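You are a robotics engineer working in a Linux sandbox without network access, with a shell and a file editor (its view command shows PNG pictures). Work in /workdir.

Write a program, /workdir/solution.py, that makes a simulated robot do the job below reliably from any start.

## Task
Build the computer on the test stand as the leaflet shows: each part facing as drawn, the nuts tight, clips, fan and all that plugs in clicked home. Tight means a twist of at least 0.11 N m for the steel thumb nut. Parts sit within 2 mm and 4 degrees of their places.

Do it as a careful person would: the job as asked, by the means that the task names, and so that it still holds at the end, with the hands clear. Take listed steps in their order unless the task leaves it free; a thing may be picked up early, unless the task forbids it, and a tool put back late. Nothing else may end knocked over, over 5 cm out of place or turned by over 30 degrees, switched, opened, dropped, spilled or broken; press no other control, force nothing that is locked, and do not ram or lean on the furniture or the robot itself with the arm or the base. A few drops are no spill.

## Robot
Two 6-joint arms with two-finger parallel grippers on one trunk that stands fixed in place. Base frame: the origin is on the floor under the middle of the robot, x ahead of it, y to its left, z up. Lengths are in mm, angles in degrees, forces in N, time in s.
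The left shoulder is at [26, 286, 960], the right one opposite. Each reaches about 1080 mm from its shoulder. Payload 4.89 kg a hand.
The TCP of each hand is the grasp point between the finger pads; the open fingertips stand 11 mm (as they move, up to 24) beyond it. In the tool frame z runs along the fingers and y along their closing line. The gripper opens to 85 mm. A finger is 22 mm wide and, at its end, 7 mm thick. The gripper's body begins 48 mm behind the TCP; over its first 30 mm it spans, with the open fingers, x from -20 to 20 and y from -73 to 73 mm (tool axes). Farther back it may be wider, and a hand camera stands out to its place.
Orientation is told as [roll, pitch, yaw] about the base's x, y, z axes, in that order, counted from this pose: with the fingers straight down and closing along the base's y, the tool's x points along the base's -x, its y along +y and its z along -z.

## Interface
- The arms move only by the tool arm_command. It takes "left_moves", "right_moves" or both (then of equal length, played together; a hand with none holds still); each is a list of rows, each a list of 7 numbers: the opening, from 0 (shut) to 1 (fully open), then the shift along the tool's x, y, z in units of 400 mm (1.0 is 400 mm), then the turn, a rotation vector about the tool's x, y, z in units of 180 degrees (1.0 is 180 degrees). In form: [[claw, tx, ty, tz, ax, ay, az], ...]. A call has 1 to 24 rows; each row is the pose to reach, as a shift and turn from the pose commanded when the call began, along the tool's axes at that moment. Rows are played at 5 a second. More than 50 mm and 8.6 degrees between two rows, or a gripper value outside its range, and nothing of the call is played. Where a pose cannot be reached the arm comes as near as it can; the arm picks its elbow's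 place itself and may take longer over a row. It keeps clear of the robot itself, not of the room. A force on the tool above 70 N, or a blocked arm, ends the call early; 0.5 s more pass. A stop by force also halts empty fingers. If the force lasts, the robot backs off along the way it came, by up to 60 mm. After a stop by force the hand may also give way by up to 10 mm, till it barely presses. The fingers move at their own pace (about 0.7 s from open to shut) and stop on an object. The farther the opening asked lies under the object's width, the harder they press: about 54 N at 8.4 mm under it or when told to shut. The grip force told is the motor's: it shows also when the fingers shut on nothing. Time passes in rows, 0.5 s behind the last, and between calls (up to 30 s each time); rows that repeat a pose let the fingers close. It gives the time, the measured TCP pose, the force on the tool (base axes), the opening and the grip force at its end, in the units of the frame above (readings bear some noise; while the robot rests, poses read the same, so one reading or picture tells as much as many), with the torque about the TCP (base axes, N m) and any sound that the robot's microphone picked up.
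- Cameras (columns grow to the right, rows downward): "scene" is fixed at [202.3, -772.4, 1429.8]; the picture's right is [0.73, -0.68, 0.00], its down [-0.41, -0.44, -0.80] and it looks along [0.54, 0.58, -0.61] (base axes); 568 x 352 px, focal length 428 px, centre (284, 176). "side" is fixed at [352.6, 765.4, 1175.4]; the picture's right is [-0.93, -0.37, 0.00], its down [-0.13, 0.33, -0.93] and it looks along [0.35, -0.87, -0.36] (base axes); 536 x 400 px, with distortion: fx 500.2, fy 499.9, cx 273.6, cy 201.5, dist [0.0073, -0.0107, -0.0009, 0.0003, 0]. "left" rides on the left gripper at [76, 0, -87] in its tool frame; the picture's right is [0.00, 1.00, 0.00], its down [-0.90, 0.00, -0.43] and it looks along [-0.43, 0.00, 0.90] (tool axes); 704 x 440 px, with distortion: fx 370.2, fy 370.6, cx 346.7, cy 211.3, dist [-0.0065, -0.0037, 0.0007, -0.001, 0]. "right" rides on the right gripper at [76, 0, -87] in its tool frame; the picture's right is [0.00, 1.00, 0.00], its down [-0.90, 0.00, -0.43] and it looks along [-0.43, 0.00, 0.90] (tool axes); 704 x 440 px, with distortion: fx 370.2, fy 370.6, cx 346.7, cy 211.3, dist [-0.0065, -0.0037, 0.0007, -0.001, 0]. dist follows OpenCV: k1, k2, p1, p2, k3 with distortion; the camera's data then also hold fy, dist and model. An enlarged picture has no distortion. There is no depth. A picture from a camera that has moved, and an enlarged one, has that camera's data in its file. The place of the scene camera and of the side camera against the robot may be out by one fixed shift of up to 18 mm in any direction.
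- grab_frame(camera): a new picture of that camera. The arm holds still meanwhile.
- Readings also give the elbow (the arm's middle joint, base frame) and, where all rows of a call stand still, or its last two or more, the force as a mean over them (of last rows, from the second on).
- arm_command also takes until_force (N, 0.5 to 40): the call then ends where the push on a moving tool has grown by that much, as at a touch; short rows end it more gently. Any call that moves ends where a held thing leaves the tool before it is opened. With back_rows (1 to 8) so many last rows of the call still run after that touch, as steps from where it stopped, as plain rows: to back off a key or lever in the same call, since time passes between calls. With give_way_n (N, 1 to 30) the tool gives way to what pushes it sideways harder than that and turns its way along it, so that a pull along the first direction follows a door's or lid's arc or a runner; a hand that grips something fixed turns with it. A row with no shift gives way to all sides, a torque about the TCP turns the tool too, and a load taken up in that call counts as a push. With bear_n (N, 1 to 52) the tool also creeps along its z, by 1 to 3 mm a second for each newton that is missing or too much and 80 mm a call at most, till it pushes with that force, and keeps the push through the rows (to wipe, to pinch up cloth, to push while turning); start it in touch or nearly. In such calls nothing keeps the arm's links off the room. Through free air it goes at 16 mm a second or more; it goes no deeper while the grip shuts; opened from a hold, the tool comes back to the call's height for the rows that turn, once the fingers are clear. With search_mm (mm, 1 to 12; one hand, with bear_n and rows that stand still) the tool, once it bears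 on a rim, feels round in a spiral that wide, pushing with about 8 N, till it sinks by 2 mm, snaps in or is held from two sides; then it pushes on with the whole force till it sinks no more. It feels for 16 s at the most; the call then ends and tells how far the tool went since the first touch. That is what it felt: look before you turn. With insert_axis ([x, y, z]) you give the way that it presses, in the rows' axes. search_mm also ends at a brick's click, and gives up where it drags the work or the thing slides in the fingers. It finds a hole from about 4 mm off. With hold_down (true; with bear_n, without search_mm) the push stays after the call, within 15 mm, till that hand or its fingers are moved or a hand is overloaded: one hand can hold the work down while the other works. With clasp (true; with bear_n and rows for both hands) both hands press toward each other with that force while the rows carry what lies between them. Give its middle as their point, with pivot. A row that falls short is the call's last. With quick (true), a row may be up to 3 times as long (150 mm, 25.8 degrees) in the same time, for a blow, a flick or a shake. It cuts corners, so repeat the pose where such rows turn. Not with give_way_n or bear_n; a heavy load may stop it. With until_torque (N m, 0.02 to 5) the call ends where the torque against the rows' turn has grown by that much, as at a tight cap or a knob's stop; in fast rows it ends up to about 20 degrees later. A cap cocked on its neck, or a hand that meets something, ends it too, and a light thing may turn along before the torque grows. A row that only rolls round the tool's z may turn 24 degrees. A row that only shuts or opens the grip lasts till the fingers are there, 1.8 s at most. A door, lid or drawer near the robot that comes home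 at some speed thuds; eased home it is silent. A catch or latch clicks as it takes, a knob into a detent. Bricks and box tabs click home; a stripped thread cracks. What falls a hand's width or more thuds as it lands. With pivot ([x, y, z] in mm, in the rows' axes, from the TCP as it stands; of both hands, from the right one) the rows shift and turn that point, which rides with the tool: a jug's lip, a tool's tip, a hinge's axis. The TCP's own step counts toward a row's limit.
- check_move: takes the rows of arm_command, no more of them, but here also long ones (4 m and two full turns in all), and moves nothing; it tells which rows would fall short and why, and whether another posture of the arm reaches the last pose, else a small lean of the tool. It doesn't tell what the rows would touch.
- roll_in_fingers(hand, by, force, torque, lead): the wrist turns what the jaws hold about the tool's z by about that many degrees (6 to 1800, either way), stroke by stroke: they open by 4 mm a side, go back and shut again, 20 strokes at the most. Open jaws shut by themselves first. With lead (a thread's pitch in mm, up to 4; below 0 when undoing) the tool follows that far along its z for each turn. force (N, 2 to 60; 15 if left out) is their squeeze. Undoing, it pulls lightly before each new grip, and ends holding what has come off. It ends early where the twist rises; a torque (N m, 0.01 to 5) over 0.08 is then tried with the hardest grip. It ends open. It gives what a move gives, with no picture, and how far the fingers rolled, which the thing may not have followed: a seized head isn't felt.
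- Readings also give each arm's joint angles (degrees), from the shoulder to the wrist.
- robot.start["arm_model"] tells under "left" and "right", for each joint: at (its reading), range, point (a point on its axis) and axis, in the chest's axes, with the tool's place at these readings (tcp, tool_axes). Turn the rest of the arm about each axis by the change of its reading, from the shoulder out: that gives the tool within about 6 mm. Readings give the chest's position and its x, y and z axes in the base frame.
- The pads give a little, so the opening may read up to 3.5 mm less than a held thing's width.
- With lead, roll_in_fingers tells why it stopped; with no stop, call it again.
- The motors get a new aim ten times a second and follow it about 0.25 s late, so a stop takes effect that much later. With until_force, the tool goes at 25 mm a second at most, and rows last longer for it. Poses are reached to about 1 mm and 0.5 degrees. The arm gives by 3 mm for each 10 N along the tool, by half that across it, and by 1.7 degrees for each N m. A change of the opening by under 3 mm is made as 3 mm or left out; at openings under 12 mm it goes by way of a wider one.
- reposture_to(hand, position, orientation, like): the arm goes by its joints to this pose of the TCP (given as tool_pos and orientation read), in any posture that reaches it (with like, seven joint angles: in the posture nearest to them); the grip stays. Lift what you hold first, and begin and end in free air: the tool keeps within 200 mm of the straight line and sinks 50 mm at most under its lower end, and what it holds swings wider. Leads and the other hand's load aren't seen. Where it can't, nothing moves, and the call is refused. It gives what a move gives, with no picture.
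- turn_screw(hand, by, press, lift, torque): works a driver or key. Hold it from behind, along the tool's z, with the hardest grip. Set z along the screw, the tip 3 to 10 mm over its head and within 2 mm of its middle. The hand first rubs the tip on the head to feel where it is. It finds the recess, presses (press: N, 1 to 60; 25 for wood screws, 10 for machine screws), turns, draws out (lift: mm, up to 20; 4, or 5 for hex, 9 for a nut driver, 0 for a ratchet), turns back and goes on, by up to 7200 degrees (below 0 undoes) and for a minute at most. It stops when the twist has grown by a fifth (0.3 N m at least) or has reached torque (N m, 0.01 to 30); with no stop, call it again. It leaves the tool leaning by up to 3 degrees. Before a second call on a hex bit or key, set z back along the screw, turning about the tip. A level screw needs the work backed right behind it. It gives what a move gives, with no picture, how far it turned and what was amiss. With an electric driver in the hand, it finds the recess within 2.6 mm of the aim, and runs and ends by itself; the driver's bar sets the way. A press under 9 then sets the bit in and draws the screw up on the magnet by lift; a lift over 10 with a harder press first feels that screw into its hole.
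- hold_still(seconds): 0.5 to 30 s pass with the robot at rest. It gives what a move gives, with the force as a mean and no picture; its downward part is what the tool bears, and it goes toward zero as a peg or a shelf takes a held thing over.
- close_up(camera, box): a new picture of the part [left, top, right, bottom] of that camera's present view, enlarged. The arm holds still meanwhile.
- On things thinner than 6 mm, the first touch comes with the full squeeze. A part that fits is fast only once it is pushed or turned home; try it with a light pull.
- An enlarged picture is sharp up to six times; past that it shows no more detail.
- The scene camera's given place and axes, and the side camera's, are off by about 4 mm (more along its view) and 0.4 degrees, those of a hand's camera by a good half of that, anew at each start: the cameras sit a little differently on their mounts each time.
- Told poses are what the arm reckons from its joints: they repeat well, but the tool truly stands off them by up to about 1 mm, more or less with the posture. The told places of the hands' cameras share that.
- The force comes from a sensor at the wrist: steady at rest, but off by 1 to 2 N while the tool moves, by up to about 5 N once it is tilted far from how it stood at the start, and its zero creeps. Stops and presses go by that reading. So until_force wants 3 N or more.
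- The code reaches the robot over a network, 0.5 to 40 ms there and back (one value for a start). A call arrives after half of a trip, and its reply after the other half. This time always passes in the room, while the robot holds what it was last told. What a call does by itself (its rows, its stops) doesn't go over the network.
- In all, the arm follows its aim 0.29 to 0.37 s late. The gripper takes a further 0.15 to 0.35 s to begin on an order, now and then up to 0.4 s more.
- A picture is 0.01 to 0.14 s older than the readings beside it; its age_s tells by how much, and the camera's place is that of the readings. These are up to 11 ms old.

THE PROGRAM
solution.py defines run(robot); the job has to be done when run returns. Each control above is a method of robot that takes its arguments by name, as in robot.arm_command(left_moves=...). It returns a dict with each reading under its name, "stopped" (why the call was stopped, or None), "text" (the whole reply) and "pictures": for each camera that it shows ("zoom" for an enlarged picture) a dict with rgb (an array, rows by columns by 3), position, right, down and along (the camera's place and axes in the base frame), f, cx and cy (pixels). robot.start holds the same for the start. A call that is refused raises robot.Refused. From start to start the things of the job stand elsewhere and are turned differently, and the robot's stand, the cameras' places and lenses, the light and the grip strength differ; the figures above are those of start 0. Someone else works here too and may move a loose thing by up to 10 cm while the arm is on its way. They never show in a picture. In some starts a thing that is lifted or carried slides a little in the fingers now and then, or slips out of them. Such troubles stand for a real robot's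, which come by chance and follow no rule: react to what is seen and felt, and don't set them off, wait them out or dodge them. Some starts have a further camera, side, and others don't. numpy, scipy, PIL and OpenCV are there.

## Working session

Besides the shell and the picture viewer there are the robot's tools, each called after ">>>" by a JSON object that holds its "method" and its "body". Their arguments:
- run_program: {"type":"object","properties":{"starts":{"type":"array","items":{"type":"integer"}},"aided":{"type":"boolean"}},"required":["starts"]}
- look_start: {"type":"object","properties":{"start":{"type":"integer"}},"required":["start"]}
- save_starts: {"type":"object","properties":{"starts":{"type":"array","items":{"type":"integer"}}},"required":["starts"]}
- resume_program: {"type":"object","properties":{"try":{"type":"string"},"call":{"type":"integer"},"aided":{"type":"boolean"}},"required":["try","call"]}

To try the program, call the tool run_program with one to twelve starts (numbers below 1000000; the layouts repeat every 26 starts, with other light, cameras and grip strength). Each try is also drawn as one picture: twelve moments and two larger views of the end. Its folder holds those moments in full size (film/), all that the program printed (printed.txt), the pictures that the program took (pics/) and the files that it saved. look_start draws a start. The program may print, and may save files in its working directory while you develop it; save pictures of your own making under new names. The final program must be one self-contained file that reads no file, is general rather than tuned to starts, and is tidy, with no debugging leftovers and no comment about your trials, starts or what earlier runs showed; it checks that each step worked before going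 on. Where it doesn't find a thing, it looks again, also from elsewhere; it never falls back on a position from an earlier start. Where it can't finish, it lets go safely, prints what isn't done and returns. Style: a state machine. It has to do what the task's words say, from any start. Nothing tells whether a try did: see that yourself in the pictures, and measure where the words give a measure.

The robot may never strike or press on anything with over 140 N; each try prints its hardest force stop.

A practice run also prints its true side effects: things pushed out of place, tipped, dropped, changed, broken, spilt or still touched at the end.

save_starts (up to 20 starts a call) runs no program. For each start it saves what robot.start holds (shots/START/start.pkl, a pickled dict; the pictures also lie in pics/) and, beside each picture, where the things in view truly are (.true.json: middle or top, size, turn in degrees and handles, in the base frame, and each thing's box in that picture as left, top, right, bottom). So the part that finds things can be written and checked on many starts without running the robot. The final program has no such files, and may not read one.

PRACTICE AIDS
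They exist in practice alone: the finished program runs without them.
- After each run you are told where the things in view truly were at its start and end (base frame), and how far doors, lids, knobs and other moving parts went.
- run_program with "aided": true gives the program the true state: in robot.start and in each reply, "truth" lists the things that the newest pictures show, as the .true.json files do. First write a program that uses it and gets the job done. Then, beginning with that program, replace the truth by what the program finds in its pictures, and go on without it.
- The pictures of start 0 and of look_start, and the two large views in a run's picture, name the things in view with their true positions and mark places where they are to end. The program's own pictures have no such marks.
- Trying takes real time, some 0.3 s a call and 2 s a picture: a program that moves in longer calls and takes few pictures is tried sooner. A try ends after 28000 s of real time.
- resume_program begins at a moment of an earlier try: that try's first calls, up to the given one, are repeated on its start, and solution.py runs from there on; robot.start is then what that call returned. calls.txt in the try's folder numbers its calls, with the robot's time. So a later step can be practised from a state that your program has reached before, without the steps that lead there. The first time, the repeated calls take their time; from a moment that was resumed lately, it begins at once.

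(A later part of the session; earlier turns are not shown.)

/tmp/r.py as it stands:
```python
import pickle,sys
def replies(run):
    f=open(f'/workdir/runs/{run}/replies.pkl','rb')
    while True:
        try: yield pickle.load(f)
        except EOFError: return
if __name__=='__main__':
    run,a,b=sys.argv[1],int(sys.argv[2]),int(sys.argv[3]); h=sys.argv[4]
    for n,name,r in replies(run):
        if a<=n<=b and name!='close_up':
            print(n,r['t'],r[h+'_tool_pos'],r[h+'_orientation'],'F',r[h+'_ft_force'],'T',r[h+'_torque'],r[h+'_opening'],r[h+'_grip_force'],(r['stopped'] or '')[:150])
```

>>> {"method": "run_program", "body": {"starts": [0,9,26,32,33,31,3,25,16], "aided": true}}

```text
start 0: the program ran to its end; ended at 651 s after 280 calls; force stops 0; side effects: none; picture: runs/039_start0/film.png
truly, at the start (base frame, mm): mainboard middle [836.0, 263.0, 766.0], turned 94.0 degrees; processor middle [699.0, 20.0, 756.0], turned 1.0 degrees; finned cooler middle [685.0, -168.0, 758.0], turned 89.0 degrees; steel thumb nut middle [649.0, 299.0, 745.0], turned 78.0 degrees; steel thumb nut middle [627.0, -105.0, 745.0], turned 45.0 degrees; steel thumb nut middle [637.0, 115.0, 745.0], turned 32.0 degrees; steel thumb nut middle [632.0, -62.0, 745.0], turned 166.0 degrees; storage stick middle [693.0, -298.0, 745.0], turned -86.0 degrees; cooler clip middle [807.0, -142.0, 752.0], turned 101.0 degrees; cooler clip middle [638.0, 160.0, 746.0], turned 169.0 degrees; cooler fan middle [676.0, -454.0, 747.0], turned 30.0 degrees; desktop memory module middle [890.0, -453.0, 764.0], turned -90.0 degrees; desktop memory module middle [890.0, -491.0, 764.0], turned -90.0 degrees; power module middle [924.0, -538.0, 745.0], turned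 -109.0 degrees; network card middle [1029.0, -461.0, 744.0], turned -151.0 degrees; graphics card middle [719.0, -553.0, 748.0], turned -20.0 degrees
truly, at the end (base frame, mm): mainboard middle [865.0, -121.0, 773.0], turned -90.0 degrees; processor middle [699.0, 20.0, 756.0], turned 1.0 degrees; finned cooler middle [685.0, -168.0, 758.0], turned 89.0 degrees; steel thumb nut middle [649.0, 299.0, 745.0], turned 78.0 degrees; steel thumb nut middle [782.0, -17.0, 765.0], turned 157.0 degrees; steel thumb nut middle [637.0, 115.0, 745.0], turned 32.0 degrees; steel thumb nut middle [691.0, 146.0, 757.0], turned -172.0 degrees; storage stick middle [693.0, -298.0, 745.0], turned -86.0 degrees; cooler clip middle [730.0, 92.0, 759.0], turned -120.0 degrees; cooler clip middle [638.0, 160.0, 746.0], turned 169.0 degrees; cooler fan middle [676.0, -454.0, 747.0], turned 30.0 degrees; desktop memory module middle [890.0, -453.0, 764.0], turned -90.0 degrees; desktop memory module middle [890.0, -491.0, 764.0], turned -90.0 degrees; power module middle [924.0, -538.0, 745.0], turned -109.0 degrees; network card middle [1029.0, -461.0, 744.0], turned -151.0 degrees; graphics card middle [719.0, -553.0, 748.0], turned -20.0 degrees
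step 2 calls 280 t 651 real 545 cpu 25 mem 558

start 9: the program ran to its end; ended at 532 s after 247 calls; force stops 0; side effects: none; picture: runs/039_start9/film.png
truly, at the start (base frame, mm): mainboard middle [440.0, 827.0, 765.0], turned 134.0 degrees; processor middle [488.0, 511.0, 756.0], turned 52.0 degrees; finned cooler middle [547.0, 425.0, 758.0], turned 174.0 degrees; steel thumb nut middle [276.0, 696.0, 745.0], turned 158.0 degrees; steel thumb nut middle [320.0, 729.0, 745.0], turned -138.0 degrees; steel thumb nut middle [460.0, 586.0, 757.0], turned -157.0 degrees; steel thumb nut middle [367.0, 576.0, 757.0], turned 112.0 degrees; storage stick middle [1088.0, 266.0, 745.0], turned -73.0 degrees; cooler clip middle [626.0, 656.0, 746.0], turned -142.0 degrees; cooler clip middle [584.0, 597.0, 751.0], turned -180.0 degrees; cooler fan middle [629.0, 271.0, 747.0], turned -51.0 degrees; desktop memory module middle [929.0, 306.0, 764.0], turned -41.0 degrees; desktop memory module middle [957.0, 281.0, 764.0], turned -41.0 degrees; power module middle [1109.0, 358.0, 745.0], turned 68.0 degrees; network card middle [746.0, 532.0, 750.0], turned -71.0 degrees; graphics card middle [705.0, 367.0, 758.0], turned -161.0 degrees
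truly, at the end (base frame, mm): mainboard middle [697.0, 526.0, 773.0], turned -45.0 degrees; processor middle [488.0, 511.0, 756.0], turned 52.0 degrees; finned cooler middle [516.0, 427.0, 758.0], turned 174.0 degrees; steel thumb nut middle [276.0, 696.0, 745.0], turned 158.0 degrees; steel thumb nut middle [320.0, 729.0, 745.0], turned -138.0 degrees; steel thumb nut middle [715.0, 304.0, 761.0], turned 107.0 degrees; steel thumb nut middle [565.0, 541.0, 765.0], turned 146.0 degrees; storage stick middle [1088.0, 266.0, 745.0], turned -73.0 degrees; cooler clip middle [626.0, 656.0, 746.0], turned -142.0 degrees; cooler clip middle [593.0, 341.0, 747.0], turned 164.0 degrees; cooler fan middle [629.0, 271.0, 747.0], turned -51.0 degrees; desktop memory module middle [929.0, 306.0, 764.0], turned -41.0 degrees; desktop memory module middle [957.0, 281.0, 764.0], turned -41.0 degrees; power module middle [1109.0, 358.0, 745.0], turned 68.0 degrees; network card middle [853.0, 86.0, 744.0], turned -9.0 degrees; graphics card middle [851.0, 377.0, 762.0], turned -75.0 degrees
step 2 calls 247 t 532 real 468 cpu 27 mem 550

start 26: the program ran to its end; ended at 669 s after 310 calls; force stops 0; side effects: none; picture: runs/039_start26/film.png
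truly, at the start (base frame, mm): mainboard middle [836.0, 263.0, 766.0], turned 94.0 degrees; processor middle [699.0, 20.0, 756.0], turned 1.0 degrees; finned cooler middle [685.0, -168.0, 758.0], turned 89.0 degrees; steel thumb nut middle [649.0, 299.0, 745.0], turned 78.0 degrees; steel thumb nut middle [627.0, -104.0, 745.0], turned 45.0 degrees; steel thumb nut middle [637.0, 115.0, 745.0], turned 32.0 degrees; steel thumb nut middle [632.0, -62.0, 745.0], turned 166.0 degrees; storage stick middle [693.0, -298.0, 745.0], turned -86.0 degrees; cooler clip middle [807.0, -142.0, 752.0], turned 101.0 degrees; cooler clip middle [638.0, 160.0, 746.0], turned 169.0 degrees; cooler fan middle [677.0, -454.0, 747.0], turned 30.0 degrees; desktop memory module middle [890.0, -453.0, 764.0], turned -90.0 degrees; desktop memory module middle [890.0, -491.0, 764.0], turned -90.0 degrees; power module middle [924.0, -537.0, 745.0], turned -109.0 degrees; network card middle [1029.0, -461.0, 744.0], turned -151.0 degrees; graphics card middle [720.0, -553.0, 748.0], turned -20.0 degrees
truly, at the end (base frame, mm): mainboard middle [865.0, -120.0, 773.0], turned -90.0 degrees; processor middle [699.0, 20.0, 756.0], turned 1.0 degrees; finned cooler middle [685.0, -168.0, 758.0], turned 89.0 degrees; steel thumb nut middle [649.0, 299.0, 745.0], turned 78.0 degrees; steel thumb nut middle [627.0, -104.0, 745.0], turned 45.0 degrees; steel thumb nut middle [637.0, 115.0, 745.0], turned 32.0 degrees; steel thumb nut middle [632.0, -62.0, 745.0], turned 166.0 degrees; storage stick middle [693.0, -298.0, 745.0], turned -86.0 degrees; cooler clip middle [729.0, 95.0, 759.0], turned 60.0 degrees; cooler clip middle [638.0, 160.0, 746.0], turned 169.0 degrees; cooler fan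 middle [677.0, -454.0, 747.0], turned 30.0 degrees; desktop memory module middle [890.0, -453.0, 764.0], turned -90.0 degrees; desktop memory module middle [890.0, -491.0, 764.0], turned -90.0 degrees; power module middle [924.0, -537.0, 745.0], turned -109.0 degrees; network card middle [1029.0, -461.0, 744.0], turned -151.0 degrees; graphics card middle [720.0, -553.0, 748.0], turned -20.0 degrees
step 2 calls 310 t 669 real 540 cpu 51 mem 310

start 32: the program ran to its end; ended at 521 s after 255 calls; force stops 0; side effects: none; picture: runs/039_start32/film.png
truly, at the start (base frame, mm): mainboard middle [924.0, 252.0, 768.0], turned -74.0 degrees; processor middle [701.0, 3.0, 756.0], turned -9.0 degrees; finned cooler middle [691.0, -134.0, 758.0], turned -170.0 degrees; steel thumb nut middle [831.0, -18.0, 751.0], turned 100.0 degrees; steel thumb nut middle [959.0, 46.0, 745.0], turned 83.0 degrees; steel thumb nut middle [887.0, -31.0, 751.0], turned 22.0 degrees; steel thumb nut middle [815.0, -173.0, 751.0], turned 101.0 degrees; storage stick middle [679.0, -358.0, 745.0], turned 30.0 degrees; cooler clip middle [639.0, -42.0, 746.0], turned 177.0 degrees; cooler clip middle [703.0, 295.0, 746.0], turned -34.0 degrees; cooler fan middle [685.0, -227.0, 747.0], turned -98.0 degrees; desktop memory module middle [890.0, -453.0, 764.0], turned -90.0 degrees; desktop memory module middle [890.0, -491.0, 764.0], turned -90.0 degrees; power module middle [1073.0, -397.0, 745.0], turned 164.0 degrees; network card middle [706.0, -454.0, 749.0], turned -56.0 degrees; graphics card middle [729.0, -547.0, 748.0], turned 172.0 degrees
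truly, at the end (base frame, mm): mainboard middle [865.0, -119.0, 773.0], turned -90.0 degrees; processor middle [701.0, 3.0, 756.0], turned -9.0 degrees; finned cooler middle [691.0, -134.0, 758.0], turned -170.0 degrees; steel thumb nut middle [697.0, -57.0, 745.0], turned 127.0 degrees; steel thumb nut middle [959.0, 46.0, 745.0], turned 83.0 degrees; steel thumb nut middle [739.0, 84.0, 757.0], turned 22.0 degrees; steel thumb nut middle [637.0, 18.0, 745.0], turned 97.0 degrees; storage stick middle [679.0, -358.0, 745.0], turned 30.0 degrees; cooler clip middle [639.0, -42.0, 746.0], turned 177.0 degrees; cooler clip middle [703.0, 295.0, 746.0], turned -34.0 degrees; cooler fan middle [685.0, -227.0, 747.0], turned -98.0 degrees; desktop memory module middle [890.0, -453.0, 764.0], turned -90.0 degrees; desktop memory module middle [890.0, -491.0, 764.0], turned -90.0 degrees; power module middle [870.0, -219.0, 780.0], turned -90.0 degrees; network card middle [706.0, -454.0, 749.0], turned -56.0 degrees; graphics card middle [729.0, -547.0, 748.0], turned 172.0 degrees
step 2 calls 255 t 521 real 424 cpu 25 mem 235

start 33: the program ran to its end; ended at 406 s after 186 calls; force stops 0; side effects: none; picture: runs/039_start33/film.png
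truly, at the start (base frame, mm): mainboard middle [975.0, 203.0, 769.0], turned 116.0 degrees; processor middle [762.0, -52.0, 756.0], turned -16.0 degrees; finned cooler middle [728.0, -182.0, 758.0], turned 175.0 degrees; steel thumb nut middle [784.0, 48.0, 757.0], turned -102.0 degrees; steel thumb nut middle [674.0, 276.0, 745.0], turned 125.0 degrees; steel thumb nut middle [867.0, -9.0, 745.0], turned -94.0 degrees; steel thumb nut middle [788.0, 88.0, 757.0], turned -54.0 degrees; storage stick middle [709.0, -437.0, 745.0], turned 177.0 degrees; cooler clip middle [695.0, 99.0, 746.0], turned 87.0 degrees; cooler clip middle [772.0, 278.0, 746.0], turned 117.0 degrees; cooler fan middle [722.0, -329.0, 747.0], turned 14.0 degrees; desktop memory module middle [940.0, -503.0, 764.0], turned -90.0 degrees; desktop memory module middle [940.0, -541.0, 764.0], turned -90.0 degrees; power module middle [832.0, -603.0, 745.0], turned 124.0 degrees; network card middle [911.0, -188.0, 750.0], turned -114.0 degrees; graphics card middle [917.0, -105.0, 754.0], turned -176.0 degrees
truly, at the end (base frame, mm): mainboard middle [916.0, -171.0, 773.0], turned -90.0 degrees; processor middle [762.0, -52.0, 756.0], turned -16.0 degrees; finned cooler middle [728.0, -182.0, 758.0], turned 175.0 degrees; steel thumb nut middle [784.0, 48.0, 757.0], turned -102.0 degrees; steel thumb nut middle [674.0, 276.0, 745.0], turned 125.0 degrees; steel thumb nut middle [867.0, -9.0, 745.0], turned -94.0 degrees; steel thumb nut middle [788.0, 88.0, 757.0], turned -54.0 degrees; storage stick middle [709.0, -437.0, 745.0], turned 177.0 degrees; cooler clip middle [695.0, 99.0, 746.0], turned 87.0 degrees; cooler clip middle [772.0, 278.0, 746.0], turned 117.0 degrees; cooler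 fan middle [722.0, -329.0, 747.0], turned 14.0 degrees; desktop memory module middle [940.0, -503.0, 764.0], turned -90.0 degrees; desktop memory module middle [940.0, -541.0, 764.0], turned -90.0 degrees; power module middle [832.0, -603.0, 745.0], turned 124.0 degrees; network card middle [751.0, 167.0, 756.0], turned 66.0 degrees; graphics card middle [942.0, -390.0, 762.0], turned 180.0 degrees
step 1 calls 186 t 406 real 334 cpu 23 mem 220

start 31: the program ran to its end; ended at 468 s after 225 calls; force stops 0; side effects: none; picture: runs/039_start31/film.png
truly, at the start (base frame, mm): mainboard middle [933.0, 248.0, 769.0], turned 99.0 degrees; processor middle [694.0, -4.0, 756.0], turned 19.0 degrees; finned cooler middle [687.0, -108.0, 758.0], turned -81.0 degrees; steel thumb nut middle [626.0, 42.0, 745.0], turned 118.0 degrees; steel thumb nut middle [871.0, -110.0, 751.0], turned 63.0 degrees; steel thumb nut middle [787.0, 87.0, 745.0], turned -12.0 degrees; steel thumb nut middle [664.0, 298.0, 745.0], turned -77.0 degrees; storage stick middle [663.0, -348.0, 745.0], turned -100.0 degrees; cooler clip middle [764.0, 247.0, 746.0], turned 87.0 degrees; cooler clip middle [763.0, -26.0, 752.0], turned 120.0 degrees; cooler fan middle [663.0, -242.0, 747.0], turned -83.0 degrees; desktop memory module middle [890.0, -453.0, 764.0], turned -90.0 degrees; desktop memory module middle [890.0, -491.0, 764.0], turned -90.0 degrees; power module middle [669.0, -434.0, 745.0], turned 56.0 degrees; network card middle [751.0, -219.0, 745.0], turned 72.0 degrees; graphics card middle [757.0, -561.0, 748.0], turned 11.0 degrees
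truly, at the end (base frame, mm): mainboard middle [865.0, -121.0, 773.0], turned -90.0 degrees; processor middle [694.0, -4.0, 756.0], turned 19.0 degrees; finned cooler middle [687.0, -108.0, 758.0], turned -81.0 degrees; steel thumb nut middle [626.0, 42.0, 745.0], turned 118.0 degrees; steel thumb nut middle [652.0, -179.0, 745.0], turned 81.0 degrees; steel thumb nut middle [787.0, 87.0, 745.0], turned -12.0 degrees; steel thumb nut middle [664.0, 298.0, 745.0], turned -77.0 degrees; storage stick middle [663.0, -348.0, 745.0], turned -100.0 degrees; cooler clip middle [764.0, 247.0, 746.0], turned 87.0 degrees; cooler clip middle [681.0, 168.0, 759.0], turned -60.0 degrees; cooler fan middle [663.0, -242.0, 747.0], turned -83.0 degrees; desktop memory module middle [890.0, -453.0, 764.0], turned -90.0 degrees; desktop memory module middle [890.0, -491.0, 764.0], turned -90.0 degrees; power module middle [669.0, -434.0, 745.0], turned 56.0 degrees; network card middle [851.0, 64.0, 757.0], turned -178.0 degrees; graphics card middle [757.0, -561.0, 748.0], turned 11.0 degrees
step 1 calls 225 t 468 real 398 cpu 25 mem 235

start 3: the program ran to its end; ended at 526 s after 252 calls; force stops 0; side effects: none; picture: runs/039_start3/film.png
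truly, at the start (base frame, mm): mainboard middle [883.0, 263.0, 766.0], turned -180.0 degrees; processor middle [697.0, -3.0, 756.0], turned 5.0 degrees; finned cooler middle [693.0, -106.0, 758.0], turned -92.0 degrees; steel thumb nut middle [767.0, 75.0, 747.0], turned -75.0 degrees; steel thumb nut middle [842.0, -42.0, 751.0], turned 102.0 degrees; steel thumb nut middle [909.0, -99.0, 751.0], turned 5.0 degrees; steel thumb nut middle [735.0, 289.0, 745.0], turned 105.0 degrees; storage stick middle [680.0, -366.0, 745.0], turned 91.0 degrees; cooler clip middle [685.0, 295.0, 746.0], turned 61.0 degrees; cooler clip middle [830.0, 40.0, 746.0], turned -111.0 degrees; cooler fan middle [682.0, -245.0, 747.0], turned 139.0 degrees; desktop memory module middle [890.0, -453.0, 764.0], turned -90.0 degrees; desktop memory module middle [890.0, -491.0, 764.0], turned -90.0 degrees; power module middle [652.0, -366.0, 749.0], turned -179.0 degrees; network card middle [807.0, -175.0, 750.0], turned -136.0 degrees; graphics card middle [855.0, -577.0, 748.0], turned -27.0 degrees
truly, at the end (base frame, mm): mainboard middle [852.0, 111.0, 769.0], turned -180.0 degrees; processor middle [697.0, -3.0, 756.0], turned 5.0 degrees; finned cooler middle [717.0, -156.0, 758.0], turned -86.0 degrees; steel thumb nut middle [767.0, 75.0, 747.0], turned -75.0 degrees; steel thumb nut middle [637.0, -27.0, 745.0], turned 68.0 degrees; steel thumb nut middle [637.0, -177.0, 745.0], turned -53.0 degrees; steel thumb nut middle [735.0, 289.0, 745.0], turned 105.0 degrees; storage stick middle [680.0, -366.0, 745.0], turned 91.0 degrees; cooler clip middle [685.0, 295.0, 746.0], turned 61.0 degrees; cooler clip middle [830.0, 40.0, 746.0], turned -111.0 degrees; cooler fan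 middle [682.0, -245.0, 747.0], turned 139.0 degrees; desktop memory module middle [890.0, -453.0, 764.0], turned -90.0 degrees; desktop memory module middle [890.0, -491.0, 764.0], turned -90.0 degrees; power module middle [652.0, -366.0, 749.0], turned -179.0 degrees; network card middle [699.0, 150.0, 756.0], turned -174.0 degrees; graphics card middle [855.0, -577.0, 748.0], turned -27.0 degrees
step 0 calls 252 t 526 real 411 cpu 41 mem 296

start 25: the program ran to its end; ended at 2080 s after 870 calls; force stops 0; side effects: none; picture: runs/039_start25/film.png
truly, at the start (base frame, mm): mainboard middle [969.0, 275.0, 770.0], turned -13.0 degrees; processor middle [710.0, 3.0, 756.0], turned 4.0 degrees; finned cooler middle [719.0, -109.0, 758.0], turned 53.0 degrees; steel thumb nut middle [749.0, 295.0, 745.0], turned 33.0 degrees; steel thumb nut middle [646.0, 33.0, 745.0], turned 8.0 degrees; steel thumb nut middle [829.0, 48.0, 745.0], turned 34.0 degrees; steel thumb nut middle [638.0, 242.0, 747.0], turned -114.0 degrees; storage stick middle [699.0, -422.0, 745.0], turned -80.0 degrees; cooler clip middle [698.0, 309.0, 746.0], turned -179.0 degrees; cooler clip middle [637.0, 296.0, 746.0], turned -176.0 degrees; cooler fan middle [678.0, -284.0, 747.0], turned -54.0 degrees; desktop memory module middle [890.0, -453.0, 764.0], turned -90.0 degrees; desktop memory module middle [890.0, -491.0, 764.0], turned -90.0 degrees; power module middle [698.0, -465.0, 752.0], turned -80.0 degrees; network card middle [1076.0, -451.0, 744.0], turned -57.0 degrees; graphics card middle [941.0, -352.0, 777.0], turned -90.0 degrees
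truly, at the end (base frame, mm): mainboard middle [865.0, -120.0, 773.0], turned -90.0 degrees; processor middle [710.0, 5.0, 756.0], turned 3.0 degrees; finned cooler middle [894.0, -195.0, 785.0], turned -12.0 degrees; steel thumb nut middle [948.0, -17.0, 765.0], turned -37.0 degrees; steel thumb nut middle [782.0, -223.0, 765.0], turned 93.0 degrees; steel thumb nut middle [782.0, -17.0, 765.0], turned -163.0 degrees; steel thumb nut middle [948.0, -223.0, 765.0], turned 9.0 degrees; storage stick middle [699.0, -422.0, 745.0], turned -80.0 degrees; cooler clip middle [698.0, 309.0, 746.0], turned -179.0 degrees; cooler clip middle [637.0, 296.0, 746.0], turned -176.0 degrees; cooler fan middle [678.0, -284.0, 747.0], turned -54.0 degrees; desktop memory module middle [890.0, -453.0, 764.0], turned -90.0 degrees; desktop memory module middle [890.0, -491.0, 764.0], turned -90.0 degrees; power module middle [698.0, -465.0, 752.0], turned -80.0 degrees; network card middle [1076.0, -451.0, 744.0], turned -57.0 degrees; graphics card middle [941.0, -352.0, 777.0], turned -90.0 degrees
step 5 calls 870 t 2080 real 1911 cpu 95 mem 593

start 16: the program ran to its end; ended at 1577 s after 624 calls; force stops 0; side effects: none; picture: runs/039_start16/film.png
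truly, at the start (base frame, mm): mainboard middle [951.0, 278.0, 767.0], turned 17.0 degrees; processor middle [671.0, 12.0, 756.0], turned -9.0 degrees; finned cooler middle [686.0, -103.0, 758.0], turned -92.0 degrees; steel thumb nut middle [728.0, 31.0, 745.0], turned 22.0 degrees; steel thumb nut middle [755.0, 228.0, 757.0], turned 71.0 degrees; steel thumb nut middle [644.0, 191.0, 745.0], turned -41.0 degrees; steel thumb nut middle [699.0, -206.0, 755.0], turned 32.0 degrees; storage stick middle [687.0, -202.0, 745.0], turned 29.0 degrees; cooler clip middle [716.0, 289.0, 746.0], turned -156.0 degrees; cooler clip middle [894.0, 58.0, 746.0], turned 32.0 degrees; cooler fan middle [678.0, -460.0, 747.0], turned 101.0 degrees; desktop memory module middle [890.0, -453.0, 764.0], turned -90.0 degrees; desktop memory module middle [890.0, -491.0, 764.0], turned -90.0 degrees; power module middle [897.0, -555.0, 745.0], turned -152.0 degrees; network card middle [834.0, -21.0, 750.0], turned -63.0 degrees; graphics card middle [656.0, -335.0, 748.0], turned -120.0 degrees
truly, at the end (base frame, mm): mainboard middle [864.0, -121.0, 773.0], turned -90.0 degrees; processor middle [671.0, 12.0, 756.0], turned -9.0 degrees; finned cooler middle [686.0, -103.0, 758.0], turned -92.0 degrees; steel thumb nut middle [782.0, -17.0, 765.0], turned 46.0 degrees; steel thumb nut middle [948.0, -223.0, 765.0], turned 37.0 degrees; steel thumb nut middle [782.0, -223.0, 765.0], turned -119.0 degrees; steel thumb nut middle [948.0, -17.0, 765.0], turned 110.0 degrees; storage stick middle [687.0, -202.0, 745.0], turned 29.0 degrees; cooler clip middle [716.0, 289.0, 746.0], turned -156.0 degrees; cooler clip middle [894.0, 58.0, 746.0], turned 32.0 degrees; cooler fan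 middle [678.0, -460.0, 747.0], turned 101.0 degrees; desktop memory module middle [890.0, -453.0, 764.0], turned -90.0 degrees; desktop memory module middle [890.0, -491.0, 764.0], turned -90.0 degrees; power module middle [897.0, -555.0, 745.0], turned -152.0 degrees; network card middle [727.0, 120.0, 756.0], turned 156.0 degrees; graphics card middle [656.0, -335.0, 748.0], turned -120.0 degrees
step 5 calls 624 t 1577 real 1359 cpu 41 mem 504
```

```bash
cd /workdir; for s in 0 9; do echo == $s; tools/lg 039_start$s 130 300 150 | grep -E "FLIPPED|relocate thumb|way_to|PUT_DOWN|>>|    at|stroke |seat err"; done; for s in 26 32 33; do echo == $s; grep -E "relocate (beeper|power)|nudge|NUDGE|>>|until_force': 12" runs/039_start$s/log.txt | cut -c1-150 | head -32; done
```

```text
== 0
[138]   relocate thumb nut True 0.92 [ -58.1 -231.9    0.1][ 0.4 -0.3 90.9] moved [-0.5  0.5 -1. ] err [0.3 0.5 0.2] tilt 0
[138] FLIPPED
[138]   way_to_turn r19/t50/w16 in part [ 12.3   0.  -15.8][  0.  50. 180.] 1.4s
[144] PUT_DOWN thumb nut step 1 t=294 cpu=17 r13/t29/w16 in part [ 12.3   0.  -15.8][  0.  50. 180.]
[155]   relocate thumb nut True 0.42 [-205.2 -199.    19.7][122.7 -87.6 146.4] moved [-2.2  0.3 -3.9] err [-0.6 -0.5  0.7] tilt 90
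[155]   way_to_turn l15/t11/w16 in part [21.8  0.   8.8][-180.   80.    0.] 0.8s
[162] PUT_DOWN thumb nut step 1 t=336 cpu=19 l18/t42/w16 in part [21.8  0.   8.8][-180.   80.    0.]
[172]   relocate thumb nut True 0.90 [-107.8 -229.4    0.1][ 1.2 -1.  91.6] moved [-3.7  0.4 -4.8] err [-0.2  1.1  0.2] tilt 180
[172]   way_to_seat r11/t2/w16 in part [-0.   0.  27.1][180.   0.   0.] 0.5s
[186]      at [-0.   0.2 -2.2] [ 0.1  0.  -0. ] F [ 1.7  2.6 -0.8] 
[187] >> insert: the nut slides over the thread, so it is upside down
[188] PUT_DOWN thumb nut step 1 t=395 cpu=20 r6/t0/w16 in part [ -0.    0.  -17.9][  0.1   0.  179.8]
[198]   relocate thumb nut True 0.74 [-109.2 -227.6   10.2][-179.8   -0.6   22. ] moved [-0.4  0.9  0.1] err [-0.3  0.5  0.3] tilt 180
[198]   way_to_turn l19/t51/w16 in part [ 12.3   0.  -15.8][  0. -50.   0.] 1.2s
[206] PUT_DOWN thumb nut step 1 t=437 cpu=22 l13/t29/w16 in part [ 12.3   0.  -15.8][  0. -50.   0.]
[215]   relocate thumb nut True 0.42 [-198.5 -191.    20.2][ 14.3 -84.4 -13.5] moved [ 0.6 -1.4 -1.2] err [ 0.3 -0.2  1.8] tilt 90
[215]   way_to_turn l13/t15/w16 in part [21.1  0.  10. ][-180.   70.    0.] 0.8s
[221] PUT_DOWN thumb nut step 1 t=471 cpu=24 l17/t32/w16 in part [21.1  0.  10. ][-180.   70.    0.]
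[233]   relocate thumb nut True 0.94 [ -15.4 -237.5    0.3][ 0.4 -0.3 84.2] moved [-0.3  0.4 -0.7] err [-0.3  0.8  0.4] tilt 0
[233]   way_to_seat r11/t1/w16 in part [-0.   0.  27.1][180.   0.   0.] 0.4s
[248]      at [ 0.1 -0.1  0. ] [-0.1 -0.2  0.1] F [0.5 0.9 8.7] 
[271]   stroke 8 {'until_torque': 0.12} True short 0 op 14.9
[273]   stroke 1 {'until_torque': 0.3} True short 39 op 14.9
[275]   stroke 1 {'until_torque': 0.3} True short 9 op 14.9
[278]   seat error [1.2 0.9 1.4]
[278] >> thumb nut fitted
== 9
[137] PUT_DOWN network card step 0 t=258 cpu=20 l15/t4/w44 in part [-5.8 18.5 21.8][ -90.    0. -170.]
[147]   way_to_seat l9/t5/w22 in part [ 25.  -10.5  25.3][180.   0.  90.] 0.3s
[169]   seat error [1.  0.4 0.4]
[169] >> mainboard fitted
[178]   relocate thumb nut True 0.49 [-209.  -123.1   12.6][ 0.4 -0.6 43.6] moved [-0.3 -0.2  0.7] err [0.7 0.6 0.1] tilt 0
[178] FLIPPED
[178]   way_to_turn l20/t49/w16 in part [ 13.3   0.  -16.6][  0.  50. 180.] 1.6s
[185] PUT_DOWN thumb nut step 1 t=367 cpu=24 l19/t29/w16 in part [ 13.3   0.  -16.6][  0.  50. 180.]
[194]   relocate thumb nut True 0.55 [-268.  -196.1   12.7][ 0.5 -0.5 44.7] moved [-0.2 -0.2  0.4] err [0.4 0.6 0.1] tilt 0
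[194]   way_to_seat l11/t1/w16 in part [-0.   0.  27.1][180.   0.   0.] 0.7s
[214]      at [-0.4  1.   0.4] [-0.1  0.1 -0. ] F [-4.   2.5  4.1] 
[215]      at [-0.4  1.   0.4] [-0.  0. -0.] F [-2.2  2.   8.4] 
[239]   stroke 8 {'until_torque': 0.12} True short 13 op 15.3
[241]   stroke 1 {'until_torque': 0.3} True short 26 op 15.0
[243]   stroke 1 {'until_torque': 0.3} True short 23 op 15.6
[246]   seat error [0.9 1.1 0.7]
[246] >> thumb nut fitted
== 26
[131] >> mainboard fitted
[141]   relocate beeper True 0.65 [-153.6  104.6    7.6][102.9 -75.5  75.8] moved [0.4 0.1 1.3] err 
[141]   way_to_nudge l24/t34 shift [-89.   0.   0.] 2.7s
[141] NUDGE beeper step 1 t=284 cpu=26 
[149]   feel {'until_force': 12} False [ 0.5  0.2 -0.5] F [ 0.7 -0.2  0.4]
[155]   relocate beeper False 0.65 [-153.6   20.1    7.6][102.9 -75.5  75.8] moved [0. 0. 0.] err 
[165]   relocate beeper True 0.60 [-153.3   98.9    8.1][ 93.  -45.6  89.3] moved [0.2 0.5 1.4] err 
[165]   way_to_nudge l20/t24 shift [29. -0.  0.] 3.5s
[165] NUDGE beeper step 1 t=336 cpu=31 
[169]   feel {'until_force': 12} False [-0.5  0.  -0.4] F [0.5 0.  0.2]
[177]   relocate beeper True 0.64 [-154.   116.8    7.6][ 86.7 -48.8 104.9] moved [-4.9  0.9  0.1] err 
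[185] >> put_down: the left arm was stopped: stopped in row 1 (left hand): the held thing left the tool; the commanded pose is now the measured one
[195]   relocate beeper True 0.58 [-147.2   93.2    7.7][-170.3  -89.1   57.8] moved [0.6 0.1 1.2] err 
[195]   way_to_nudge l24/t34 shift [-20.7  49.9   0. ] 2.1s
[195] NUDGE beeper step 1 t=407 cpu=38 
[200]   feel {'until_force': 12} False [ 0.2  0.4 -0.5] F [ 1.1 -0.3  0. ]
[206]   relocate beeper False 0.58 [-193.7   73.9    7.7][-170.3  -89.1   57.8] moved [0. 0. 0.] err 
[216]   relocate beeper True 0.58 [-161.8   92.9    7.8][173.5 -87.1  70. ] moved [0.3 0.2 0.8] err 
[216]   way_to_nudge l22/t24 shift [20.5 20.5  0. ] 1.8s
[216] NUDGE beeper step 1 t=454 cpu=41 
[221]   feel {'until_force': 12} False [-0.1  0.1  0.1] F [0.5 0.  0.3]
[228]   relocate beeper True 0.61 [-174.8  105.4    7.5][ 94.5 -81.9 159.9] moved [-4.6 -3.2 -0. ] err 
[234] >> pick: the left arm was stopped: stopped in row 1 (left hand): the held thing left the tool; the commanded pose is now the measured one
[241]   relocate beeper True 0.65 [-182.3  113.5    7.5][-82.8 -85.2 -39.7] moved [7.  5.2 0.2] err 
[248] >> pick: the fingers met something on their way
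[256]   relocate beeper True 0.61 [-182.6  113.1    6.7][-73.4 -72.3 -48.8] moved [-0.5  0.3 -0. ] err 
[264] >> pick: the fingers met something on their way
[271]   relocate beeper True 0.62 [-182.4  113.2    7.7][-121.   -80.2   -2. ] moved [ 0.1 -0.1 -0.6] err 
[287]   relocate beeper True 0.42 [-244.7 -184.8   18.9][-100.8   67.6   19.7] moved [1.3 0.1 0.4] err 
[308] >> beeper fitted
== 32
[142] >> pick: the fingers did not shut on the part as planned
[193] >> mainboard fitted
[203]   relocate power module True 0.59 [282.1 226.5   7.2][ 177.6  -84.6 -103.3] moved [-0.   0.1  0.7] err [ 0.3 -0.1 -0. ] tilt 96
[203]   way_to_nudge r23/t34 shift [ 11.1 -26.8   0. ] 1.1s
[203] NUDGE power module step 1 t=398 cpu=22 
[208]   feel {'until_force': 12} False [-0.2  0.1  0.6] F [-1.1 -0.3  2. ]
[215]   relocate power module True 0.62 [286.8 231.1   6.8][-178.3  -84.4 -111.1] moved [-4.6 19.4 -0.5] err [ 0.2  0.4 -0.5] tilt 96
[215]   way_to_nudge r28/t34 shift [-11.1 -26.8  -0. ] 1.2s
[215] NUDGE power module step 1 t=429 cpu=24 
[220]   feel {'until_force': 12} False [-0.   0.1  1.4] F [-0.7  1.6  3.4]
[227]   relocate power module True 0.59 [304.1 225.3   6.8][-178.   -84.7 -109.5] moved [3.5 5.1 0.1] err [ 0.2 -0.5 -0.4] tilt 96
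[254] >> power module fitted
== 33
[105]   relocate beeper True 0.74 [-3.8 87.8 11.9][ 109.3  -84.1 -123.2] moved [ 0.4  0.4 -1.8] err 
[185] >> mainboard fitted
[186] >> search: the right arm fell short
```

```bash
cd /workdir; for s in 3 25 16; do echo == $s; grep -E ">>|discovered|relocate.*False" runs/039_start$s/log.txt | cut -c1-170 | sed -n '2,45p'; done
```

```text
== 3
[81]   discovered [] missing []
[81]   discovered [] missing []
[139] >> put_down: the left arm was stopped: stopped in row 4 (left hand): the held thing left the tool; the commanded pose is now the measured one
[144]   discovered [('board rest', 0.23, [-278, 18, 10]), ('mainboard', 0.57, [-385, 13, 27])] missing []
[163]   relocate thumb nut False 0.50 [-193.9  -98.4    8.8][-10.3  51.5  78.9] moved [0. 0. 0.] err [ 3.5 -1.2  5. ] tilt 90
[174] >> pick: the fingers did not shut on the part as planned
[180]   relocate thumb nut False 0.50 [-193.9  -98.4    8.8][-10.3  51.5  78.9] moved [0. 0. 0.] err [ 3.5 -1.2  5. ] tilt 90
[191] >> pick: the fingers did not shut on the part as planned
[198]   relocate thumb nut False 0.50 [-193.9  -98.4    8.8][-10.3  51.5  78.9] moved [0. 0. 0.] err [ 3.5 -1.2  5. ] tilt 90
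[209] >> pick: the fingers did not shut on the part as planned
[215]   relocate thumb nut False 0.50 [-193.9  -98.4    8.8][-10.3  51.5  78.9] moved [0. 0. 0.] err [ 3.5 -1.2  5. ] tilt 90
[226] >> pick: the fingers did not shut on the part as planned
[232]   relocate thumb nut False 0.50 [-193.9  -98.4    8.8][-10.3  51.5  78.9] moved [0. 0. 0.] err [ 3.5 -1.2  5. ] tilt 90
[245] >> pick: the fingers did not shut on the part as planned
[251]   relocate thumb nut False 0.50 [-193.9  -98.4    8.8][-10.3  51.5  78.9] moved [0. 0. 0.] err [ 3.5 -1.2  5. ] tilt 90
[251] >> locate: no hand gets at the mainboard
[251] >> not done: mainboard, thumb nut, thumb nut, thumb nut, thumb nut
== 25
[81]   discovered [('storage stick', 0.53, [302, -162, 4])] missing []
[81]   discovered [] missing []
[96]   relocate coin cell False 0.36 [ 348.5 -100.2    3.4][ 9.4  0.3 92.5] moved [0. 0. 0.] err 
[100]   discovered [('coin cell', 0.49, [233, -63, 21])] missing []
[104]   relocate thumb nut False 0.47 [ -11.3 -106.6    5.7][-11.1 -10.8  93.6] moved [0. 0. 0.] err [ -72.2 -155.8    5.7] tilt 0
[139]   relocate thumb nut False 0.47 [ -11.3 -106.6    5.7][-11.1 -10.8  93.6] moved [0. 0. 0.] err [ -72.2 -155.8    5.7] tilt 0
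[143]   discovered [('thumb nut', 0.51, [78, -188, 14])] missing []
[187] >> mainboard fitted
[193]   discovered [('board rest', 0.87, [-312, 24, 7])] missing []
[249] >> thumb nut fitted
[269] >> insert: the nut slides over the thread, so it is upside down
[322] >> pick: the fingers met something on their way
[505] >> thumb nut fitted
[520] >> pick: the fingers met something on their way
[594] >> thumb nut fitted
[606] >> pick: the fingers met something on their way
[620] >> pick: the fingers met something on their way
[633] >> pick: the fingers did not shut on the part as planned
[648] >> pick: the fingers did not shut on the part as planned
[671] >> insert: the right arm fell short
[677] >> insert: the thumb nut has slid in the fingers
[678] >> recover: the right arm was stopped: stopped in row 6 (right hand): the held thing left the tool; the commanded pose is now the measured one
[684]   discovered [('thumb nut', 0.42, [106, -16, 11])] missing []
[688]   relocate thumb nut False 0.42 [106.5 -16.4   6.4][-7.2  3.4 88.7] moved [0. 0. 0.] err [ 66.2  -2.9 -13.4] tilt 0
[692]   discovered [('thumb nut', 0.39, [106, 94, 10])] missing []
[696]   relocate thumb nut False 0.39 [107.1  93.9   4.9][-10.5  -2.4  94. ] moved [0. 0. 0.] err [175.9  -3.3 -15. ] tilt 0
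[701]   discovered [] missing ['thumb nut']
[739]   discovered [('thumb nut', 0.35, [-227, 136, 9])] missing []
[746]   relocate thumb nut False 0.35 [-221.9  137.4    8.6][  -1.7   85.5 -171.1] moved [0. 0. 0.] err [ 52.9 123.6 -15.8] tilt 0
[750]   discovered [('thumb nut', 0.36, [-121, 97, 12])] missing []
[757]   relocate thumb nut False 0.36 [-121.4   96.4    7.4][10.   8.8 92. ] moved [0. 0. 0.] err [ 13.6  17.5 -12.5] tilt 0
[761]   discovered [] missing ['thumb nut']
[801]   discovered [('thumb nut', 0.47, [-362, -225, 8])] missing []
[868] >> thumb nut fitted
== 16
[81]   discovered [] missing []
[81]   discovered [] missing []
[102] >> pick: the right arm was stopped: stopped in row 7 (right hand): the held thing left the tool; the commanded pose is now the measured one
[108]   discovered [('network card', 0.69, [-95, -26, 11])] missing []
[168] >> mainboard fitted
[174]   discovered [('board rest', 0.82, [-299, 12, 9])] missing []
[208] >> tighten: the fingers met something beside the nut
[215] >> check: the thumb nut is not in its seat
[296] >> thumb nut fitted
[445] >> tighten: the left arm was stopped: stopped in row 1 (left hand): the held thing left the tool; the commanded pose is now the measured one
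[473] >> thumb nut fitted
[536] >> thumb nut fitted
[622] >> thumb nut fitted
```

```bash
cd /workdir; tools/lg 039_start26 141 235 160 | grep -E "feel|settle|way_|relocate b|grips"; python /tmp/r.py 039_start26 143 150 left 2>&1 | cut -c1-170; echo; tools/lg 039_start9 178 194 150; tools/lg 039_start33 185 187
```

```text
[141]   relocate beeper True 0.65 [-153.6  104.6    7.6][102.9 -75.5  75.8] moved [0.4 0.1 1.3] err 
[141]   way_to_seat NONE 0.5s
[141]   way_to_nudge l24/t34 shift [-89.   0.   0.] 2.7s
[141]   way_aside l24/t34 shift [-89.   0.   0.] 2.9s
[147]   feel {'until_force': 4.0} True [-2.2  1.5  4.2] F [-0.2 -0.5  0.4]
[149]   feel {'until_force': 12} False [ 0.5  0.2 -0.5] F [ 0.7 -0.2  0.4]
[155]   relocate beeper False 0.65 [-153.6   20.1    7.6][102.9 -75.5  75.8] moved [0. 0. 0.] err 
[165]   relocate beeper True 0.60 [-153.3   98.9    8.1][ 93.  -45.6  89.3] moved [0.2 0.5 1.4] err 
[165]   way_to_seat NONE 0.3s
[165]   way_to_nudge l20/t24 shift [29. -0.  0.] 3.5s
[165]   way_aside l20/t24 shift [29. -0.  0.] 3.9s
[168]   feel {'until_force': 4.0} False [ 0.2  0.  -0.3] F [ 0.7 -0.1  0.1]
[169]   feel {'until_force': 12} False [-0.5  0.  -0.4] F [0.5 0.  0.2]
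[177]   relocate beeper True 0.64 [-154.   116.8    7.6][ 86.7 -48.8 104.9] moved [-4.9  0.9  0.1] err 
[177]   way_to_seat NONE 0.6s
[177]   way_aside l16/t30/w17 in part [  6.9 -21.9   8.7][  90.    0. -150.] 0.2s
[182]   feel {'until_force': 6} False [-0.5  0.2  0.6] F [-0.3  0.1  1.5]
[183]   grips True 16.8 17.4
[184]   grips True 16.8 17.4
[184]   way_over NONE 0.1s
[195]   relocate beeper True 0.58 [-147.2   93.2    7.7][-170.3  -89.1   57.8] moved [0.6 0.1 1.2] err 
[195]   way_to_seat NONE 0.2s
[195]   way_to_nudge l24/t34 shift [-20.7  49.9   0. ] 2.1s
[195]   way_aside l24/t34 shift [-20.7  49.9   0. ] 2.3s
[198]   feel {'until_force': 4.0} True [-0.9  0.7  1.9] F [ 0.9 -0.2  0.5]
[200]   feel {'until_force': 12} False [ 0.2  0.4 -0.5] F [ 1.1 -0.3  0. ]
[206]   relocate beeper False 0.58 [-193.7   73.9    7.7][-170.3  -89.1   57.8] moved [0. 0. 0.] err 
[216]   relocate beeper True 0.58 [-161.8   92.9    7.8][173.5 -87.1  70. ] moved [0.3 0.2 0.8] err 
[216]   way_to_seat NONE 0.2s
[216]   way_to_nudge l22/t24 shift [20.5 20.5  0. ] 1.8s
[216]   way_aside l22/t24 shift [20.5 20.5  0. ] 2.0s
[220]   feel {'until_force': 4.0} False [-0.4  0.5 -0.2] F [0.5 0.3 0.7]
[221]   feel {'until_force': 12} False [-0.1  0.1  0.1] F [0.5 0.  0.3]
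[228]   relocate beeper True 0.61 [-174.8  105.4    7.5][ 94.5 -81.9 159.9] moved [-4.6 -3.2 -0. ] err 
[228]   way_to_seat NONE 0.2s
[228]   way_aside l18/t19/w12 in part [23.9  0.   5.7][ -0.  70. 180.] 0.1s
[233]   feel {'until_force': 6} False [ 0.  -0.2 -0. ] F [0.6 0.4 0.9]
143 295.5 [972.8, 38.9, 788.8] [30.2, -16.3, -94.5] F [0.2, -0.1, 1.0] T [0.06, 0.04, 0.02] 0.0 56.1 
144 296.8 [974.2, 37.5, 785.9] [30.2, -16.3, -94.5] F [0.3, -0.1, 0.6] T [0.04, 0.04, 0.0] 0.0 56.0 
145 298.0 [973.2, 38.1, 787.0] [30.2, -16.3, -94.5] F [0.1, -0.1, 0.3] T [0.06, -0.01, 0.02] 0.0 56.2 
146 299.3 [974.1, 37.5, 786.0] [30.2, -16.3, -94.5] F [0.2, -0.2, 0.3] T [0.07, 0.0, 0.03] 0.0 56.0 
147 301.5 [982.5, 33.1, 771.9] [30.2, -16.2, -94.5] F [-0.2, -0.5, 0.4] T [0.07, 0.01, 0.03] 0.0 56.5 stopped in row 8 (left hand): the force on the tool changed by as mu
148 302.5 [982.7, 33.1, 773.3] [30.2, -16.3, -94.5] F [0.6, -0.6, 0.4] T [0.1, 0.06, 0.03] 0.0 55.8 
149 308.0 [894.0, 33.3, 772.4] [30.2, -16.3, -94.5] F [0.7, -0.2, 0.4] T [0.08, 0.07, -0.01] 0.0 56.2 
150 309.4 [897.3, 33.2, 772.8] [30.2, -16.3, -94.5] F [0.6, -0.2, 0.1] T [0.05, 0.06, -0.01] 0.0 55.8 

[178]   relocate thumb nut True 0.49 [-209.  -123.1   12.6][ 0.4 -0.6 43.6] moved [-0.3 -0.2  0.7] err [0.7 0.6 0.1] tilt 0
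[178] FLIPPED
[178]   way_to_turn l20/t49/w16 in part [ 13.3   0.  -16.6][  0.  50. 180.] 1.6s
[178] PICK thumb nut step 1 t=351 cpu=24 
[180]   pregrasp [0.8 0.7 0.3] open 30.0
[183]   feel {'until_force': 6} False [ 0.   0.  -0.8] F [-5.8  0.5  1.8]
[184]   grips True 15.3 16.0
[185]   grips True 15.3 16.0
[185] PUT_DOWN thumb nut step 1 t=367 cpu=24 l19/t29/w16 in part [ 13.3   0.  -16.6][  0.  50. 180.]
[187]   feel {'until_force': 4.0} True [ 0.2 -0.   9. ] F [ 1.2 -2.   0.2]
[190] CHOOSE thumb nut step 1 t=379 cpu=24 
[190] LOCATE thumb nut step 1 t=379 cpu=24 
[194]   relocate thumb nut True 0.55 [-268.  -196.1   12.7][ 0.5 -0.5 44.7] moved [-0.2 -0.2  0.4] err [0.4 0.6 0.1] tilt 0
[194]   way_to_seat l11/t1/w16 in part [-0.   0.  27.1][180.   0.   0.] 0.7s
[194] PICK thumb nut step 1 t=387 cpu=26 
[185]   register [-1.2  0.8  0.7] [-0.3  0.1  0.1]
[185]   seat error [0.8 0.5 0.4]
[185] >> mainboard fitted
[185] SEARCH  step 1 t=400 cpu=23 
[186] >> search: the right arm fell short
[186] CHOOSE  step 1 t=406 cpu=23 
[186] FINISH  step 1 t=406 cpu=23 
```

```bash
cd /workdir; tools/lg 039_start3 122 195 160 | grep -v "register\|CHOOSE"; ls runs/039_start3/o | sed -n '/^01[3-8]/p' | tr '\n' ' '
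```

```text
[123]   feel {'until_force': 4.0} True [-0.2 -0.2  7.1] F [-0.7  0.1  0.7]
[126] LOCATE mainboard step 0 t=245 cpu=15 
[132]   relocate mainboard True 0.58 [-381.3   17.9   13.6][  7.   -0.1 -89.8] moved [ 0.8  0.4 -0.1] err [-0.  -0.4  0.4] tilt 7
[132]   way_to_seat NONE 0.2s
[132]   way_aside l6/t3/w22 in part [25.  -7.6 26.4][180. -10. -90.] 0.0s
[132] PICK mainboard step 0 t=261 cpu=16 
[134]   pregrasp [-0.2 -0.4 -0.1] open 26.6
[136]   feel {'until_force': 6} False [ 0.7  0.2 -0.6] F [ 0.1 -1.3 -0.5]
[137]   grips True 22.0 22.1
[138]   grips True 22.0 22.1
[138] PUT_DOWN mainboard step 0 t=275 cpu=16 l30/t3/w22 in part [25.  -7.6 26.4][180. -10. -90.]
[139] STOP stopped in row 4 (left hand): the held thing left the tool; the commanded pose is now the measured one
[139] >> put_down: the left arm was stopped: stopped in row 4 (left hand): the held thing left the tool; the commanded pose is now the measured one
[140] SEARCH  step 0 t=278 cpu=16 
[144]   discovered [('board rest', 0.23, [-278, 18, 10]), ('mainboard', 0.57, [-385, 13, 27])] missing []
[144] LOCATE mainboard step 0 t=287 cpu=17 
[148]   relocate mainboard True 0.57 [-383.5   12.3   13.8][  6.7  -0.3 -88.2] moved [-0.2 -0.2 -0.1] err [-0.6 -0.2  0.6] tilt 6
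[148]   way_to_seat NONE 0.0s
[148]   way_aside l6/t3/w22 in part [25.  -7.6 26.4][180.  10.  90.] 0.0s
[148] PICK mainboard step 0 t=294 cpu=17 
[150]   pregrasp [-0.4  0.8 -0.7] open 26.6
[152]   feel {'until_force': 6} False [-0.2 -0.3 -0. ] F [-0.1 -0.6  0.7]
[153]   grips True 22.0 22.1
[154]   grips True 22.0 22.1
[154] PUT_DOWN mainboard step 0 t=307 cpu=18 l26/t3/w22 in part [25.  -7.6 26.4][180.  10.  90.]
[156]   feel {'until_force': 4.0} True [-0.7  0.2  4.6] F [-1.3 -0.2 -3.8]
[159] LOCATE mainboard step 0 t=317 cpu=18 
[163]   relocate mainboard True 0.55 [-230.2  -13.2   16.4][  1.6  -0.2 -89.7] moved [-0.6 -2.7 -8.1] err [-0.2 -0.7  0.3] tilt 1
[163]   relocate cooler clip True 0.42 [-165.6  -31.8    7.4][-10.1   0.8  83.6] moved [ 4.2  8.4 16.8] err [ 3.7  8.4 18.2] tilt 90
[163]   relocate thumb nut False 0.50 [-193.9  -98.4    8.8][-10.3  51.5  78.9] moved [0. 0. 0.] err [ 3.5 -1.2  5. ] tilt 90
[163] LOCATE cooler clip step 0 t=326 cpu=21 
[167]   relocate cooler clip True 0.42 [-166.4  -29.7    6.6][ 0.7 -7.1 93.7] moved [-0.4 -2.5 -0.6] err [ 3.2  5.9 17.6] tilt 90
[167]   way_aside l6/t7/w13 in part [ 2.5  0.  41.3][180.   0. 180.] 0.5s
[167] PICK cooler clip step 0 t=336 cpu=23 
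[169]   pregrasp [ 0.9 -0.6 -0.2] open 27.0
[171]   feel {'until_force': 6} False [ 0.3 -1.   0.4] F [-1.5  0.1  0. ]
[172]   grips False 0.0 13.0
[174] >> pick: the fingers did not shut on the part as planned
[176] LOCATE mainboard step 0 t=356 cpu=23 
[180]   relocate mainboard True 0.55 [-230.3  -13.4   16.7][  1.5  -0.2 -89.7] moved [-0.2  0.   0.3] err [-0.4 -0.7  0.6] tilt 1
[180]   relocate thumb nut False 0.50 [-193.9  -98.4    8.8][-10.3  51.5  78.9] moved [0. 0. 0.] err [ 3.5 -1.2  5. ] tilt 90
[180] LOCATE cooler clip step 0 t=363 cpu=25 
[184]   relocate cooler clip True 0.42 [-173.8  -35.2    3.6][15.8  7.8 96.2] moved [-0.7  3.4 -3.7] err [ 2.5  9.3 13.9] tilt 90
[184]   way_aside l9/t12/w13 in part [ 8.2  0.  46.7][180. -30. 180.] 0.4s
[184] PICK cooler clip step 0 t=373 cpu=27 
[186]   pregrasp [-2.4 -1.3 -0. ] open 27.0
[188]   feel {'until_force': 6} False [-0.4 -0.  -0.3] F [-0.1  0.1 -0.4]
[189]   grips False 0.0 13.0
[191] >> pick: the fingers did not shut on the part as planned
[193] LOCATE mainboard step 0 t=394 cpu=27 
0132_07_loc_mainboard.jpg 0134_08_pre_mainboard.jpg 0144_09_search.jpg 0148_10_loc_mainboard.jpg 0150_11_pre_mainboard.jpg 0163_12_loc_mainboard.jpg 0163_13_loc_cooler_clip.jpg 0163_14_loc_thumb_nut.jpg 0167_15_loc_cooler_clip.jpg 0169_16_pre_cooler_clip.jpg 0180_17_loc_mainboard.jpg 0180_18_loc_thumb_nut.jpg 0184_19_loc_cooler_clip.jpg 0186_20_pre_cooler_clip.jpg 
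```

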